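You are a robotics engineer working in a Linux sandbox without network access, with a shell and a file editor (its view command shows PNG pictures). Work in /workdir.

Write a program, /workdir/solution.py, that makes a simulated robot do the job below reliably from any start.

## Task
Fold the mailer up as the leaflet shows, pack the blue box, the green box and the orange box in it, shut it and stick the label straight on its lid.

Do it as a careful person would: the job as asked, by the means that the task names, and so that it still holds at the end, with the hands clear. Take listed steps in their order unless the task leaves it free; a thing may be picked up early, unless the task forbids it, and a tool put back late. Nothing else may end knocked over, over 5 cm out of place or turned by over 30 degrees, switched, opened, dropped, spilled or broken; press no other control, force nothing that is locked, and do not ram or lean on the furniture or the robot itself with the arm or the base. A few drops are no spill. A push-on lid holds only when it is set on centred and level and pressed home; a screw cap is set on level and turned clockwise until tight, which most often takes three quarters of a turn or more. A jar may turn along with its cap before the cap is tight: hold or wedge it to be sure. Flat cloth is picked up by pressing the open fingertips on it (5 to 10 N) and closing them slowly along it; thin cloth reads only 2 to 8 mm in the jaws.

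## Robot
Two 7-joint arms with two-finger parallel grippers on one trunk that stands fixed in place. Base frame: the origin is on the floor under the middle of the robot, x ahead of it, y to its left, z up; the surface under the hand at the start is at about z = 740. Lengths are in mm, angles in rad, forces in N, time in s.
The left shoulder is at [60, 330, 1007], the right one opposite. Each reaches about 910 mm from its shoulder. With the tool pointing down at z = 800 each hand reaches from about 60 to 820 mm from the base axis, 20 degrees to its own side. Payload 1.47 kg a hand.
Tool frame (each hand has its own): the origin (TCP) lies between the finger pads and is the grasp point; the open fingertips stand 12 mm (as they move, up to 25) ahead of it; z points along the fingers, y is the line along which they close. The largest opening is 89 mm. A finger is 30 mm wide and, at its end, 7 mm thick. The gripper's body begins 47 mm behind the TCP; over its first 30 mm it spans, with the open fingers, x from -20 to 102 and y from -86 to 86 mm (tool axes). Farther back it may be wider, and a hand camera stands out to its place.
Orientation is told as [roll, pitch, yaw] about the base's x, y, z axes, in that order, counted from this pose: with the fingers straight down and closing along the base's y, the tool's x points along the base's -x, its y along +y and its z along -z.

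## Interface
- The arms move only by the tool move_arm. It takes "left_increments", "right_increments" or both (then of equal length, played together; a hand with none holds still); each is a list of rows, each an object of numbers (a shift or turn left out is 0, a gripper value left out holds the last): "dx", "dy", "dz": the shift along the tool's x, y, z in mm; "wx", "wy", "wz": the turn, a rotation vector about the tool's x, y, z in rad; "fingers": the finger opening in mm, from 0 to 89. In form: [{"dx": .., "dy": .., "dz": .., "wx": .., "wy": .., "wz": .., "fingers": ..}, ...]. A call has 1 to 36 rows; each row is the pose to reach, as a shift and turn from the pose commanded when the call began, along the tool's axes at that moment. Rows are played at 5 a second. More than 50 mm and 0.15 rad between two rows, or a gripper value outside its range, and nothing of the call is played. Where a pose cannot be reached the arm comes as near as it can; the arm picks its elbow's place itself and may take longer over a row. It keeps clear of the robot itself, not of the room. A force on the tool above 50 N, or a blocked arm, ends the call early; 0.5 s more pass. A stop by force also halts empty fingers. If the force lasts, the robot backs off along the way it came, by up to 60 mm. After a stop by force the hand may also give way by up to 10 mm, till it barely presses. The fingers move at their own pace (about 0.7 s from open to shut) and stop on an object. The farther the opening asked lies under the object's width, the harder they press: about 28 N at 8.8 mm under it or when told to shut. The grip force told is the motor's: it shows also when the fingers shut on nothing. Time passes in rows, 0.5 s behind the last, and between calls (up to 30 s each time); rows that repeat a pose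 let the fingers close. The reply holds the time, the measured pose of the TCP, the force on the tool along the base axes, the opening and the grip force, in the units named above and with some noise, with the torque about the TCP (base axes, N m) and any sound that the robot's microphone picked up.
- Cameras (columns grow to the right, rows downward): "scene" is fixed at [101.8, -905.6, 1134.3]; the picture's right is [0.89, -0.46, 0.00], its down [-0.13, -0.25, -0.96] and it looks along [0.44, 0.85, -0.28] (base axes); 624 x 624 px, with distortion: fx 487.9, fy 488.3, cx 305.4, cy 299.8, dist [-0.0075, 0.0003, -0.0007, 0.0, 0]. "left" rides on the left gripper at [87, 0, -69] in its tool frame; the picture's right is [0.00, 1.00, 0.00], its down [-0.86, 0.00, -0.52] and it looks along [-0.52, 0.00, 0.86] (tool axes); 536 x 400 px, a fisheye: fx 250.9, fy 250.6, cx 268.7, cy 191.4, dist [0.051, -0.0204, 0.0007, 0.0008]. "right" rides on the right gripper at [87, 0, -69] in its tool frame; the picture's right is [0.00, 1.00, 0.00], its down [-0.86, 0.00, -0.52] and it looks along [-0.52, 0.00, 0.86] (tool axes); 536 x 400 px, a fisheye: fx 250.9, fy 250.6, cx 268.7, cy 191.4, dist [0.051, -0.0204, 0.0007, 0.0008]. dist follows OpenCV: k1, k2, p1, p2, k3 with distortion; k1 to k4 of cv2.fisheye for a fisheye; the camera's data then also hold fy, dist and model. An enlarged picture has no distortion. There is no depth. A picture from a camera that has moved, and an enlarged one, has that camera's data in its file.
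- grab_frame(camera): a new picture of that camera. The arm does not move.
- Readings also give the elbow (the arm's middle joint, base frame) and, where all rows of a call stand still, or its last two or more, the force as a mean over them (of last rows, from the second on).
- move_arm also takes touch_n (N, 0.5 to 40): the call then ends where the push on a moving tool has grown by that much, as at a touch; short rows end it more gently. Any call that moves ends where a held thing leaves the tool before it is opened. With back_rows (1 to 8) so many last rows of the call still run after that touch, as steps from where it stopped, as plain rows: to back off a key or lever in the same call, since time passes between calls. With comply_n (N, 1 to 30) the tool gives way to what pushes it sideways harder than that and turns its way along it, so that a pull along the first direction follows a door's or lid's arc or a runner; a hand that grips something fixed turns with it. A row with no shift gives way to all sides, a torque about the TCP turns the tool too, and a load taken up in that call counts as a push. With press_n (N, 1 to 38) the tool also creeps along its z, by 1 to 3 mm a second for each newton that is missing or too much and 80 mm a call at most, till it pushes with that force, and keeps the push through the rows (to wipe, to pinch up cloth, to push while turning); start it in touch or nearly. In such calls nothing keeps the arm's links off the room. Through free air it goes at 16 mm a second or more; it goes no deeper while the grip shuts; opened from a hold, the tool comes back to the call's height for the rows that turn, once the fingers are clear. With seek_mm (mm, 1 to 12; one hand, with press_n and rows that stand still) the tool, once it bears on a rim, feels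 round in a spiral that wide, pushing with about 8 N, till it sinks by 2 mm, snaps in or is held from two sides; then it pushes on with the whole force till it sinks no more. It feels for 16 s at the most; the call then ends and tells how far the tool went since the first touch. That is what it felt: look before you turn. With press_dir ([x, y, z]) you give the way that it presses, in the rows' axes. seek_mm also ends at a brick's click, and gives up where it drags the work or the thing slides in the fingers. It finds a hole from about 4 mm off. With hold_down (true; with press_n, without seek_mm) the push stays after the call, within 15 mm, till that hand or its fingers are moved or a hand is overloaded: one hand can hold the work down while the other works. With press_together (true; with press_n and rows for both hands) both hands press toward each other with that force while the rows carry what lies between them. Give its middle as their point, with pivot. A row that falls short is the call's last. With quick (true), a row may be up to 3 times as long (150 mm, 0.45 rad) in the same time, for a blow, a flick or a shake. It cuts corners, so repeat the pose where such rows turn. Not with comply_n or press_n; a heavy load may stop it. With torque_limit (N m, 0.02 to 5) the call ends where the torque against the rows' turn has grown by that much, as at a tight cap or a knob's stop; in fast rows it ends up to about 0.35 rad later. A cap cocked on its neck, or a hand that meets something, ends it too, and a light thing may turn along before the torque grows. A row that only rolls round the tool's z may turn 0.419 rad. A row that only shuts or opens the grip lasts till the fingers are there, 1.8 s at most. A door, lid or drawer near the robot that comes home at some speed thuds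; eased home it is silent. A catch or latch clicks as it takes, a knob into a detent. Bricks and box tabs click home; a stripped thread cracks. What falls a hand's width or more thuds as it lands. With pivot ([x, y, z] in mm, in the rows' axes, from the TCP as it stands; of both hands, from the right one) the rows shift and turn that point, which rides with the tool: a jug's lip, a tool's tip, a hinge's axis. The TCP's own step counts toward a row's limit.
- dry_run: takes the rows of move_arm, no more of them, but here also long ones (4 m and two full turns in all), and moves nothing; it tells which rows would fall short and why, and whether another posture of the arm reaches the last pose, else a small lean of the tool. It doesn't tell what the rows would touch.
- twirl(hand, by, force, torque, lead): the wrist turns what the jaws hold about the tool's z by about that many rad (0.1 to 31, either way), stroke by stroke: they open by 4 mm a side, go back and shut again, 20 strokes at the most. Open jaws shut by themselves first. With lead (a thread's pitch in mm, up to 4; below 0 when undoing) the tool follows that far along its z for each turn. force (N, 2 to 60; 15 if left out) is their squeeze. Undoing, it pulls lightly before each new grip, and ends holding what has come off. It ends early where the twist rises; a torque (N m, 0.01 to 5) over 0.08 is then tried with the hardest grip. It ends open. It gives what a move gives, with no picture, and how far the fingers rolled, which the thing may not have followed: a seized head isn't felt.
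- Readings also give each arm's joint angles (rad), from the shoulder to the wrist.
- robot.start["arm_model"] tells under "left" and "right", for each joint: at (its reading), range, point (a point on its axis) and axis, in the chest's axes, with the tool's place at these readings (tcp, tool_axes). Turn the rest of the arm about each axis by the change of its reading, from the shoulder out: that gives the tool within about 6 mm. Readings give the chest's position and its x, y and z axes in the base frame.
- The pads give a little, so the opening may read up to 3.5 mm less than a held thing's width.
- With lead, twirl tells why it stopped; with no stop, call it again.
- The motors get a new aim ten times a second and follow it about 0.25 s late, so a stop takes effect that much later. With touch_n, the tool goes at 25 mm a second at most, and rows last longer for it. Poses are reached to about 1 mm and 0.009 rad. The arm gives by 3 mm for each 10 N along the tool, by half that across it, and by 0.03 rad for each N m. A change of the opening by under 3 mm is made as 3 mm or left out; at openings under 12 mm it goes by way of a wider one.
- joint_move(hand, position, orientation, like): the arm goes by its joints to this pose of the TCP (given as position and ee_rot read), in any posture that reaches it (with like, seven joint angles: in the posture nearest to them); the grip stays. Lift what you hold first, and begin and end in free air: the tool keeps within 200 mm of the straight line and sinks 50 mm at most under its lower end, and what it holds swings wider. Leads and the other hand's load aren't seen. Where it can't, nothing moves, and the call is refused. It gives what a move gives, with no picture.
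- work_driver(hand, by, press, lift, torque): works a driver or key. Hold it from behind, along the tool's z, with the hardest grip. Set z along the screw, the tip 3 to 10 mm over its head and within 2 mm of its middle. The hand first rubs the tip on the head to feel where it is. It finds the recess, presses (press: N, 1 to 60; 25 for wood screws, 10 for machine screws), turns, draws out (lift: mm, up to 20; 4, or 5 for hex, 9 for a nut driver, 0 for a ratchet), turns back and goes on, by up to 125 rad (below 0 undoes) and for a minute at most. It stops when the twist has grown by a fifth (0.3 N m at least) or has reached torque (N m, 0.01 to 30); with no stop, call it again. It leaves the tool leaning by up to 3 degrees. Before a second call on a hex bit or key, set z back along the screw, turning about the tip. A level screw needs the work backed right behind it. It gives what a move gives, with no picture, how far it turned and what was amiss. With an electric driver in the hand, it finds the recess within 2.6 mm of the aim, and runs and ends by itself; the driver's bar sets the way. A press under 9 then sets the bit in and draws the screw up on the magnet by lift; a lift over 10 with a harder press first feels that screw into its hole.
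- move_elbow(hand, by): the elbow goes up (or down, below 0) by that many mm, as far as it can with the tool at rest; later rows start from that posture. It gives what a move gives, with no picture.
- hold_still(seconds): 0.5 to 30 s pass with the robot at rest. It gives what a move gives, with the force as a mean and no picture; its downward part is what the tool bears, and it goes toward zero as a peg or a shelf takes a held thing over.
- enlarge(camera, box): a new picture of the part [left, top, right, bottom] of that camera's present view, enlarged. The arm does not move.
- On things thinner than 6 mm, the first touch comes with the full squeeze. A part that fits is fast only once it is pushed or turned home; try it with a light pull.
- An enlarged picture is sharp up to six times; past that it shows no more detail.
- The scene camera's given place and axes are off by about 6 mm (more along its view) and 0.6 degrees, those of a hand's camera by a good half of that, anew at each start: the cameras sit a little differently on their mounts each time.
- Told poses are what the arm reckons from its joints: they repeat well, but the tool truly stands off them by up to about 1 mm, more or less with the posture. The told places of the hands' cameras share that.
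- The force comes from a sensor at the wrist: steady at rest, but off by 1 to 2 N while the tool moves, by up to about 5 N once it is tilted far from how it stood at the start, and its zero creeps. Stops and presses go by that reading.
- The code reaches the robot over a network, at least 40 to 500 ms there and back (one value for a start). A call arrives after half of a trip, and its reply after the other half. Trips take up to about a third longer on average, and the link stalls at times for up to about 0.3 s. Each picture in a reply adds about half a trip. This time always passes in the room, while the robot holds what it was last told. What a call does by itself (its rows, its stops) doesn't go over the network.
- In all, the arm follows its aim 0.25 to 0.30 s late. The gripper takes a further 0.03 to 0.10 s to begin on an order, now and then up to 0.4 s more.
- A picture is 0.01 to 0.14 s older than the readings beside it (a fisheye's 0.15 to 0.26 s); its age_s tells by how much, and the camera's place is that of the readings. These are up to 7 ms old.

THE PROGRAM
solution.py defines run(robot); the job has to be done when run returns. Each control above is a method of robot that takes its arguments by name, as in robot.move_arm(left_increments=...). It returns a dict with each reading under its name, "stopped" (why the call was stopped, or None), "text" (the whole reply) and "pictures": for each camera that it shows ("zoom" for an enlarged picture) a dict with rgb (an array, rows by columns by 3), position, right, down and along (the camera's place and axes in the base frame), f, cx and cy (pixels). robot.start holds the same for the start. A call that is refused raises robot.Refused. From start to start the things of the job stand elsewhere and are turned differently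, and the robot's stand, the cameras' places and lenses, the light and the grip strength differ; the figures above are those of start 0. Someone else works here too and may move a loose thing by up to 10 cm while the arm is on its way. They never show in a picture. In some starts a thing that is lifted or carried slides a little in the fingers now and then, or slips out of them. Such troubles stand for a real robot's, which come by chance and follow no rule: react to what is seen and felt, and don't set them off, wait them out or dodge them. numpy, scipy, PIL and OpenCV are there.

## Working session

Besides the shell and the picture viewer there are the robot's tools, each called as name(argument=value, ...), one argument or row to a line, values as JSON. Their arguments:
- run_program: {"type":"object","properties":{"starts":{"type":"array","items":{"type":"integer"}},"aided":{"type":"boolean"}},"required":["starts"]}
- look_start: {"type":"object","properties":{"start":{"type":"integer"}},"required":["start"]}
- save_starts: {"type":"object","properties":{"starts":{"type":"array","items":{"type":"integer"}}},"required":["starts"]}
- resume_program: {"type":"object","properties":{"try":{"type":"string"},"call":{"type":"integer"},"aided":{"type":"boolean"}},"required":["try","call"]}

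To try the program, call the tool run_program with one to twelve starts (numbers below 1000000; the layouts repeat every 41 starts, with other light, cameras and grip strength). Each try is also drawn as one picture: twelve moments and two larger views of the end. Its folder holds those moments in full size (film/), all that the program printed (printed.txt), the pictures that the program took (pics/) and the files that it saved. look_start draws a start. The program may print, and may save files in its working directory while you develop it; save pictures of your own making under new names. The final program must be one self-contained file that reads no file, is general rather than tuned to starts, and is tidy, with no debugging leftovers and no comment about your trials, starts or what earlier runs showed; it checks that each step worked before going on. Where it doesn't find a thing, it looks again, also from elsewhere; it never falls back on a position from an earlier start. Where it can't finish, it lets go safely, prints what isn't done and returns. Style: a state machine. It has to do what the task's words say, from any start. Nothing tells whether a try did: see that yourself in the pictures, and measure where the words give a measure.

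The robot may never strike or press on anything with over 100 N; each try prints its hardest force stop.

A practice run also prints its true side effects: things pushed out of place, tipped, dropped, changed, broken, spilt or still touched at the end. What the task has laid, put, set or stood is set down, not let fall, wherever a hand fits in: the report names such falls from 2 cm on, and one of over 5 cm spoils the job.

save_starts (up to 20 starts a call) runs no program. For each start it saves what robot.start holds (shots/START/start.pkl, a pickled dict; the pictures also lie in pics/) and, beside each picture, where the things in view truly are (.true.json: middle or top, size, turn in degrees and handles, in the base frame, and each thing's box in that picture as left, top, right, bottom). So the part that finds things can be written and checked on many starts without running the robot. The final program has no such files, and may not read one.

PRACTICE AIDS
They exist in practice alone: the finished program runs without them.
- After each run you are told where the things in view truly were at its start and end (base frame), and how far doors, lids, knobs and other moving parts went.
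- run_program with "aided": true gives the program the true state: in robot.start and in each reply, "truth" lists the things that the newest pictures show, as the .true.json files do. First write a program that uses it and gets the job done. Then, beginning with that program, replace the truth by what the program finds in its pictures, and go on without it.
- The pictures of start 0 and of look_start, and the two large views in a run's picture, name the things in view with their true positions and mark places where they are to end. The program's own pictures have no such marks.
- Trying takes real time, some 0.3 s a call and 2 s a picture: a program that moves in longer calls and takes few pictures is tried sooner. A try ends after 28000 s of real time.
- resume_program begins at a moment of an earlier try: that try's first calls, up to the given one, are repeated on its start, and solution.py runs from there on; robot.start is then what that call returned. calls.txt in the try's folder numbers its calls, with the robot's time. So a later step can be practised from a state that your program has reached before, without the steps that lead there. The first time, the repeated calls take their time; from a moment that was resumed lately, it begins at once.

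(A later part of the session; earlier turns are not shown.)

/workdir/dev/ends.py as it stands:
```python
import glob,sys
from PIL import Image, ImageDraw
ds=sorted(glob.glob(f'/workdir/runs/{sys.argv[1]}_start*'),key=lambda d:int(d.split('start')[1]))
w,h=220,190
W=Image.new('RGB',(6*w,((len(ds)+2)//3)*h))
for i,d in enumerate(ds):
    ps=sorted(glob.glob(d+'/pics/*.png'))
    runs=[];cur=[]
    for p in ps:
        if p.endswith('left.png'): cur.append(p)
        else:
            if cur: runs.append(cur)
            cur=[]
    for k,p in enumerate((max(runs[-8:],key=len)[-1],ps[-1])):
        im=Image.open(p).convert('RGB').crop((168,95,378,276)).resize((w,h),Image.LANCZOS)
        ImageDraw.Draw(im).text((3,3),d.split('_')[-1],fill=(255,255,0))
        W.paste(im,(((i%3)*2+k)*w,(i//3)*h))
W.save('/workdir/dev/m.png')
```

View /workdir/dev/m.png

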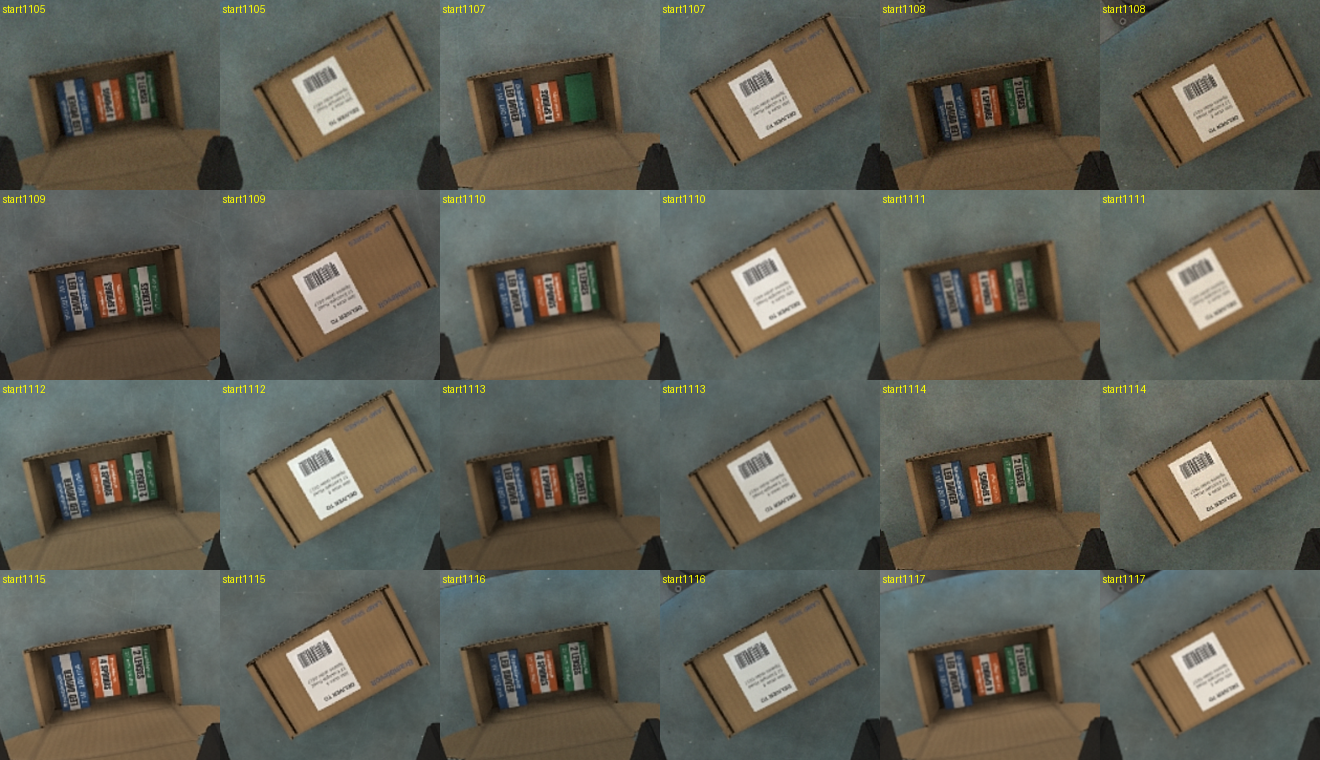

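run_program(
  starts=[1118,1119,1120,1121,1122],
)

```text
start 1118: the program ran to its end; ended at 1387 s after 657 calls; force stops 0; side effects: none; picture: runs/083_start1118/film.png
truly, at the start (base frame, mm): mailer middle [508.0, -95.0, 741.0], turned 7.0 degrees; blue box middle [458.0, 331.0, 748.0], turned 53.0 degrees; mailer inside top [507.0, -91.0, 743.0], turned 7.0 degrees; green box middle [637.0, 228.0, 748.0], turned 162.0 degrees; orange box middle [336.0, 358.0, 748.0], turned -50.0 degrees; label middle [434.0, -390.0, 800.0], turned -90.0 degrees; mailer tuck flap middle [475.0, 157.0, 741.0], turned to -0.0 degrees (shut 90.0, open 0.0); mailer left outer wall middle [380.0, -112.0, 741.0], turned to -0.0 degrees (shut 90.0, open 0.0); mailer left wall top middle [342.0, -117.0, 741.0], turned to -0.0 degrees (shut 90.0, open 0.0); mailer left back ear middle [385.0, -25.0, 741.0], turned to 0.0 degrees (shut 90.0, open 0.0); mailer left inner wall middle [304.0, -122.0, 741.0], turned to -0.0 degrees (shut 90.0, open 0.0); mailer lid middle [486.0, 76.0, 741.0], turned to -0.0 degrees (shut 90.0, open 0.0); mailer left front ear middle [407.0, -195.0, 741.0], turned to -0.0 degrees (shut 90.0, open 0.0); mailer left lid wing middle [378.0, 61.0, 741.0], turned to 0.0 degrees (shut 90.0, open 0.0); mailer back wall middle [497.0, -9.0, 741.0], turned to -0.0 degrees (shut 90.0, open 0.0); mailer right lid wing middle [593.0, 89.0, 741.0], turned to 0.0 degrees (shut 90.0, open 0.0)
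truly, at the end (base frame, mm): label middle [458.0, 9.0, 812.0], turned -90.0 degrees; label feeder middle [482.0, -390.0, 775.0], turned -90.0 degrees; mailer left wall top middle [460.0, 119.0, 813.0], turned to 87.5 degrees (shut 90.0, open 0.0)
truly, parts that move: mailer tuck flap turns from 90 (shut) to 0 (open) degrees: -0 at the start, -35.7 to 117.7 on the way, 88.1 at the end; mailer left outer wall turns from 90 (shut) to 0 (open) degrees: -0 at the start, -0 to 90.3 on the way, 89.6 at the end; mailer left wall top turns from 90 (shut) to 0 (open) degrees: -0 at the start, -0 to 91.1 on the way, 87.5 at the end; mailer left back ear turns from 90 (shut) to 0 (open) degrees: 0 at the start, 0 to 165.2 on the way, 89.5 at the end; mailer left inner wall turns from 90 (shut) to 0 (open) degrees: -0 at the start, -0 to 110.3 on the way, 91.9 at the end; mailer lid turns from 90 (shut) to 0 (open) degrees: -0 at the start, -4 to 91.5 on the way, 91.5 at the end; mailer left front ear turns from 90 (shut) to 0 (open) degrees: -0 at the start, -5.5 to 160.4 on the way, 89.5 at the end; mailer left lid wing turns from 90 (shut) to 0 (open) degrees: 0 at the start, 0 to 165.3 on the way, 92.1 at the end

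start 1119: the program ran to its end; ended at 1497 s after 699 calls; force stops 0; side effects: none; picture: runs/083_start1119/film.png
truly, at the start (base frame, mm): mailer middle [434.0, 20.0, 741.0], turned -87.0 degrees; blue box middle [360.0, 339.0, 748.0], turned -10.0 degrees; mailer inside top [438.0, 20.0, 743.0], turned -87.0 degrees; green box middle [389.0, 405.0, 748.0], turned 3.0 degrees; orange box middle [527.0, 235.0, 748.0], turned -66.0 degrees; label middle [474.0, -331.0, 800.0], turned -63.0 degrees; mailer right outer wall middle [441.0, -109.0, 741.0], turned to -0.0 degrees (shut 90.0, open 0.0); mailer right back ear middle [525.0, -88.0, 741.0], turned to 0.0 degrees (shut 90.0, open 0.0); mailer right wall top middle [443.0, -148.0, 741.0], turned to -0.0 degrees (shut 90.0, open 0.0); mailer back wall middle [521.0, 25.0, 741.0], turned to -0.0 degrees (shut 90.0, open 0.0); mailer right front ear middle [354.0, -98.0, 741.0], turned to -0.0 degrees (shut 90.0, open 0.0); mailer front wall middle [347.0, 15.0, 741.0], turned to 0.0 degrees (shut 90.0, open 0.0); mailer right inner wall middle [445.0, -186.0, 741.0], turned to -0.0 degrees (shut 90.0, open 0.0); mailer right lid wing middle [611.0, -79.0, 741.0], turned to 0.0 degrees (shut 90.0, open 0.0); mailer lid middle [606.0, 29.0, 741.0], turned to -0.0 degrees (shut 90.0, open 0.0); mailer left back ear middle [513.0, 137.0, 741.0], turned to 0.0 degrees (shut 90.0, open 0.0)
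truly, at the end (base frame, mm): label middle [457.0, 9.0, 812.0], turned -90.0 degrees; label feeder middle [517.0, -309.0, 775.0], turned -63.0 degrees; mailer left wall top middle [459.0, 119.0, 813.0], turned to 89.3 degrees (shut 90.0, open 0.0)
truly, parts that move: mailer right outer wall turns from 90 (shut) to 0 (open) degrees: -0 at the start, -0 to 90.5 on the way, 89.6 at the end; mailer right back ear turns from 90 (shut) to 0 (open) degrees: 0 at the start, 0 to 167 on the way, 89.5 at the end; mailer right wall top turns from 90 (shut) to 0 (open) degrees: -0 at the start, -0.1 to 91.8 on the way, 90 at the end; mailer back wall turns from 90 (shut) to 0 (open) degrees: -0 at the start, -0.1 to 91.1 on the way, 91.1 at the end; mailer right front ear turns from 90 (shut) to 0 (open) degrees: -0 at the start, -7.8 to 156.3 on the way, 89.5 at the end; mailer front wall turns from 90 (shut) to 0 (open) degrees: 0 at the start, 0 to 138.9 on the way, 89.3 at the end; mailer right inner wall turns from 90 (shut) to 0 (open) degrees: -0 at the start, -0.1 to 110.2 on the way, 89.4 at the end; mailer right lid wing turns from 90 (shut) to 0 (open) degrees: 0 at the start, 0 to 166.3 on the way, 92.8 at the end
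Trying to make room: the green box has slipped from the fingers.
Trying to make room: the green box has slipped from the fingers.

start 1120: the program ran to its end; ended at 1357 s after 655 calls; force stops 0; side effects: none; picture: runs/083_start1120/film.png
truly, at the start (base frame, mm): mailer middle [358.0, -124.0, 741.0], turned -96.0 degrees; blue box middle [284.0, 173.0, 748.0], turned -155.0 degrees; mailer inside top [362.0, -124.0, 743.0], turned -96.0 degrees; green box middle [402.0, 187.0, 748.0], turned -128.0 degrees; orange box middle [609.0, 102.0, 748.0], turned -82.0 degrees; label middle [464.0, -349.0, 800.0], turned -117.0 degrees; mailer left inner wall middle [381.0, 81.0, 741.0], turned to -0.0 degrees (shut 90.0, open 0.0); mailer left wall top middle [377.0, 43.0, 741.0], turned to -0.0 degrees (shut 90.0, open 0.0); mailer left outer wall middle [372.0, 5.0, 741.0], turned to -0.0 degrees (shut 90.0, open 0.0); mailer right back ear middle [430.0, -245.0, 741.0], turned to 0.0 degrees (shut 90.0, open 0.0); mailer right outer wall middle [343.0, -252.0, 741.0], turned to -0.0 degrees (shut 90.0, open 0.0); mailer left back ear middle [455.0, -21.0, 741.0], turned to 0.0 degrees (shut 90.0, open 0.0); mailer right wall top middle [339.0, -290.0, 741.0], turned to -0.0 degrees (shut 90.0, open 0.0); mailer right inner wall middle [335.0, -328.0, 741.0], turned to -0.0 degrees (shut 90.0, open 0.0); label feeder middle [507.0, -371.0, 775.0], turned -117.0 degrees; mailer right lid wing middle [516.0, -250.0, 741.0], turned to 0.0 degrees (shut 90.0, open 0.0)
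truly, at the end (base frame, mm): label middle [459.0, 8.0, 812.0], turned -90.0 degrees; label feeder middle [507.0, -371.0, 775.0], turned -117.0 degrees; mailer left wall top middle [460.0, 119.0, 813.0], turned to 89.2 degrees (shut 90.0, open 0.0)
truly, parts that move: mailer left inner wall turns from 90 (shut) to 0 (open) degrees: -0 at the start, -0.1 to 109.3 on the way, 90.3 at the end; mailer left wall top turns from 90 (shut) to 0 (open) degrees: -0 at the start, -0.1 to 93 on the way, 89.2 at the end; mailer left outer wall turns from 90 (shut) to 0 (open) degrees: -0 at the start, -0 to 90.3 on the way, 89.6 at the end; mailer right back ear turns from 90 (shut) to 0 (open) degrees: 0 at the start, 0 to 166.2 on the way, 89.5 at the end; mailer right outer wall turns from 90 (shut) to 0 (open) degrees: -0 at the start, -0 to 90.4 on the way, 89.6 at the end; mailer left back ear turns from 90 (shut) to 0 (open) degrees: 0 at the start, 0 to 168.4 on the way, 89.5 at the end; mailer right wall top turns from 90 (shut) to 0 (open) degrees: -0 at the start, -0 to 92.7 on the way, 90.8 at the end; mailer right inner wall turns from 90 (shut) to 0 (open) degrees: -0 at the start, -0 to 110.4 on the way, 88.6 at the end

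start 1121: the program ran to its end; ended at 1396 s after 652 calls; force stops 0; side effects: none; picture: runs/083_start1121/film.png
truly, at the start (base frame, mm): mailer middle [506.0, -58.0, 741.0], turned 160.0 degrees; blue box middle [309.0, 165.0, 748.0], turned 43.0 degrees; mailer inside top [505.0, -62.0, 743.0], turned 160.0 degrees; green box middle [341.0, 265.0, 748.0], turned 173.0 degrees; orange box middle [438.0, 203.0, 748.0], turned -98.0 degrees; label middle [384.0, -440.0, 800.0], turned -90.0 degrees; mailer back wall middle [476.0, -140.0, 741.0], turned to -0.0 degrees (shut 90.0, open 0.0); mailer lid middle [446.0, -220.0, 741.0], turned to -0.0 degrees (shut 90.0, open 0.0); mailer right front ear middle [430.0, 61.0, 741.0], turned to -0.0 degrees (shut 90.0, open 0.0); mailer right back ear middle [371.0, -99.0, 741.0], turned to 0.0 degrees (shut 90.0, open 0.0); mailer right lid wing middle [345.0, -182.0, 741.0], turned to 0.0 degrees (shut 90.0, open 0.0); mailer tuck flap middle [418.0, -297.0, 741.0], turned to -0.0 degrees (shut 90.0, open 0.0); mailer left lid wing middle [548.0, -257.0, 741.0], turned to 0.0 degrees (shut 90.0, open 0.0); mailer left back ear middle [582.0, -177.0, 741.0], turned to 0.0 degrees (shut 90.0, open 0.0); mailer right outer wall middle [385.0, -14.0, 741.0], turned to -0.0 degrees (shut 90.0, open 0.0); mailer front wall middle [536.0, 23.0, 741.0], turned to 0.0 degrees (shut 90.0, open 0.0)
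truly, at the end (base frame, mm): label middle [459.0, 8.0, 812.0], turned -90.0 degrees; label feeder middle [432.0, -440.0, 775.0], turned -90.0 degrees; mailer left wall top middle [457.0, 119.0, 813.0], turned to 89.3 degrees (shut 90.0, open 0.0)
truly, parts that move: mailer back wall turns from 90 (shut) to 0 (open) degrees: -0 at the start, -0.1 to 91.1 on the way, 91.1 at the end; mailer lid turns from 90 (shut) to 0 (open) degrees: -0 at the start, -4.1 to 91.5 on the way, 91.5 at the end; mailer right front ear turns from 90 (shut) to 0 (open) degrees: -0 at the start, -8.2 to 159 on the way, 89.5 at the end; mailer right back ear turns from 90 (shut) to 0 (open) degrees: 0 at the start, 0 to 166.9 on the way, 89.5 at the end; mailer right lid wing turns from 90 (shut) to 0 (open) degrees: 0 at the start, 0 to 164.5 on the way, 91.7 at the end; mailer tuck flap turns from 90 (shut) to 0 (open) degrees: -0 at the start, -36.1 to 117 on the way, 88.1 at the end; mailer left lid wing turns from 90 (shut) to 0 (open) degrees: 0 at the start, 0 to 167.3 on the way, 93.1 at the end; mailer left back ear turns from 90 (shut) to 0 (open) degrees: 0 at the start, 0 to 167.8 on the way, 89.5 at the end

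start 1122: the program ran to its end; ended at 1343 s after 636 calls; force stops 0; side effects: none; picture: runs/083_start1122/film.png
truly, at the start (base frame, mm): mailer middle [403.0, 83.0, 741.0], turned -106.0 degrees; blue box middle [614.0, 416.0, 748.0], turned 101.0 degrees; mailer inside top [407.0, 82.0, 743.0], turned -106.0 degrees; green box middle [593.0, 235.0, 748.0], turned -126.0 degrees; orange box middle [418.0, 414.0, 748.0], turned 64.0 degrees; label middle [540.0, -253.0, 800.0], turned -108.0 degrees; mailer right outer wall middle [367.0, -41.0, 741.0], turned to -0.0 degrees (shut 90.0, open 0.0); mailer right wall top middle [356.0, -78.0, 741.0], turned to -0.0 degrees (shut 90.0, open 0.0); mailer right back ear middle [453.0, -49.0, 741.0], turned to 0.0 degrees (shut 90.0, open 0.0); mailer right inner wall middle [345.0, -114.0, 741.0], turned to -0.0 degrees (shut 90.0, open 0.0); mailer right front ear middle [289.0, -1.0, 741.0], turned to -0.0 degrees (shut 90.0, open 0.0); mailer back wall middle [487.0, 58.0, 741.0], turned to -0.0 degrees (shut 90.0, open 0.0); mailer right lid wing middle [537.0, -69.0, 741.0], turned to 0.0 degrees (shut 90.0, open 0.0); mailer front wall middle [320.0, 108.0, 741.0], turned to 0.0 degrees (shut 90.0, open 0.0); mailer lid middle [568.0, 34.0, 741.0], turned to -0.0 degrees (shut 90.0, open 0.0); mailer left back ear middle [517.0, 167.0, 741.0], turned to 0.0 degrees (shut 90.0, open 0.0)
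truly, at the end (base frame, mm): mailer middle [456.0, 30.0, 741.0], turned -90.0 degrees; label middle [456.0, 10.0, 812.0], turned -91.0 degrees; label feeder middle [586.0, -267.0, 775.0], turned -108.0 degrees; mailer left wall top middle [457.0, 120.0, 813.0], turned to 87.6 degrees (shut 90.0, open 0.0)
truly, parts that move: mailer right outer wall turns from 90 (shut) to 0 (open) degrees: -0 at the start, -0 to 90.4 on the way, 89.6 at the end; mailer right wall top turns from 90 (shut) to 0 (open) degrees: -0 at the start, -0 to 90.4 on the way, 88.8 at the end; mailer right back ear turns from 90 (shut) to 0 (open) degrees: 0 at the start, 0 to 166.7 on the way, 89.5 at the end; mailer right inner wall turns from 90 (shut) to 0 (open) degrees: -0 at the start, -0 to 110.8 on the way, 90.7 at the end; mailer right front ear turns from 90 (shut) to 0 (open) degrees: -0 at the start, -8.6 to 158.6 on the way, 89.5 at the end; mailer back wall turns from 90 (shut) to 0 (open) degrees: -0 at the start, -0.1 to 91.1 on the way, 91.1 at the end; mailer right lid wing turns from 90 (shut) to 0 (open) degrees: 0 at the start, 0 to 166 on the way, 92.2 at the end; mailer front wall turns from 90 (shut) to 0 (open) degrees: 0 at the start, 0 to 139.3 on the way, 89.3 at the end
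```

```bash
cd /workdir; python dev/ends.py 083; for d in runs/08[0-3]_*; do cmp -s $d/solution.py solution.py || echo DIFFERS $d; done; ls -d runs/08[0-3]_* | wc -l; grep -H . runs/08[0-3]_*/printed.txt | sed 's#/printed.txt##; s#runs/##' | cut -c1-150
```

```text
41
080_start1085:Trying to pack the boxes: the green box has slipped from the fingers.
080_start1086:Trying to fold the front wall and the tuck flap: the arm was stopped: stopped in row 9 (left hand): the force on the tool passed its lim
080_start1091:Trying to fold the front wall and the tuck flap: the fold has not taken.
080_start1092:Trying to pack the boxes: the blue box has slipped from the fingers.
081_start1099:Trying to make room: the fingers have missed the blue box.
082_start1107:Trying to make room: the green box has slipped from the fingers.
082_start1107:Trying to pack the boxes: the green box has slipped from the fingers.
082_start1116:Trying to pack the boxes: the green box has slipped from the fingers.
083_start1119:Trying to make room: the green box has slipped from the fingers.
083_start1119:Trying to make room: the green box has slipped from the fingers.
```

View /workdir/dev/m.png

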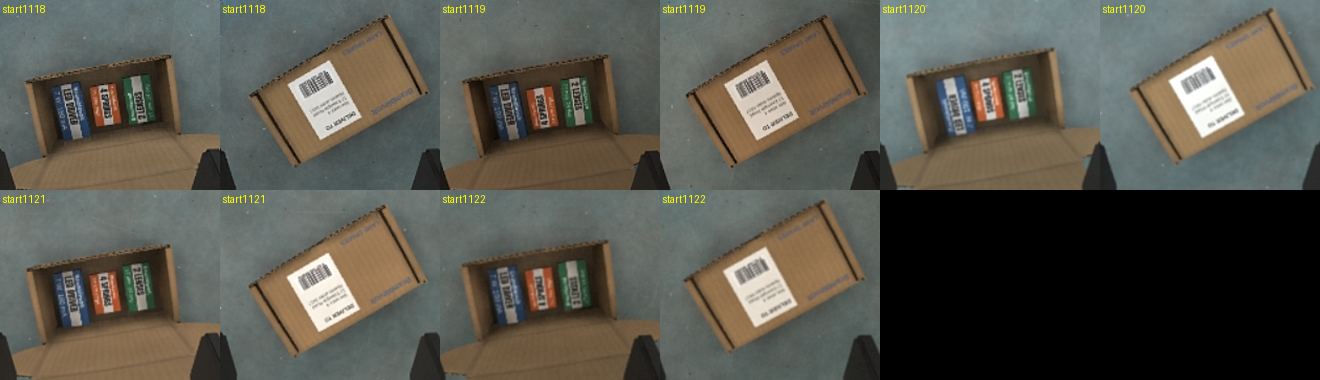

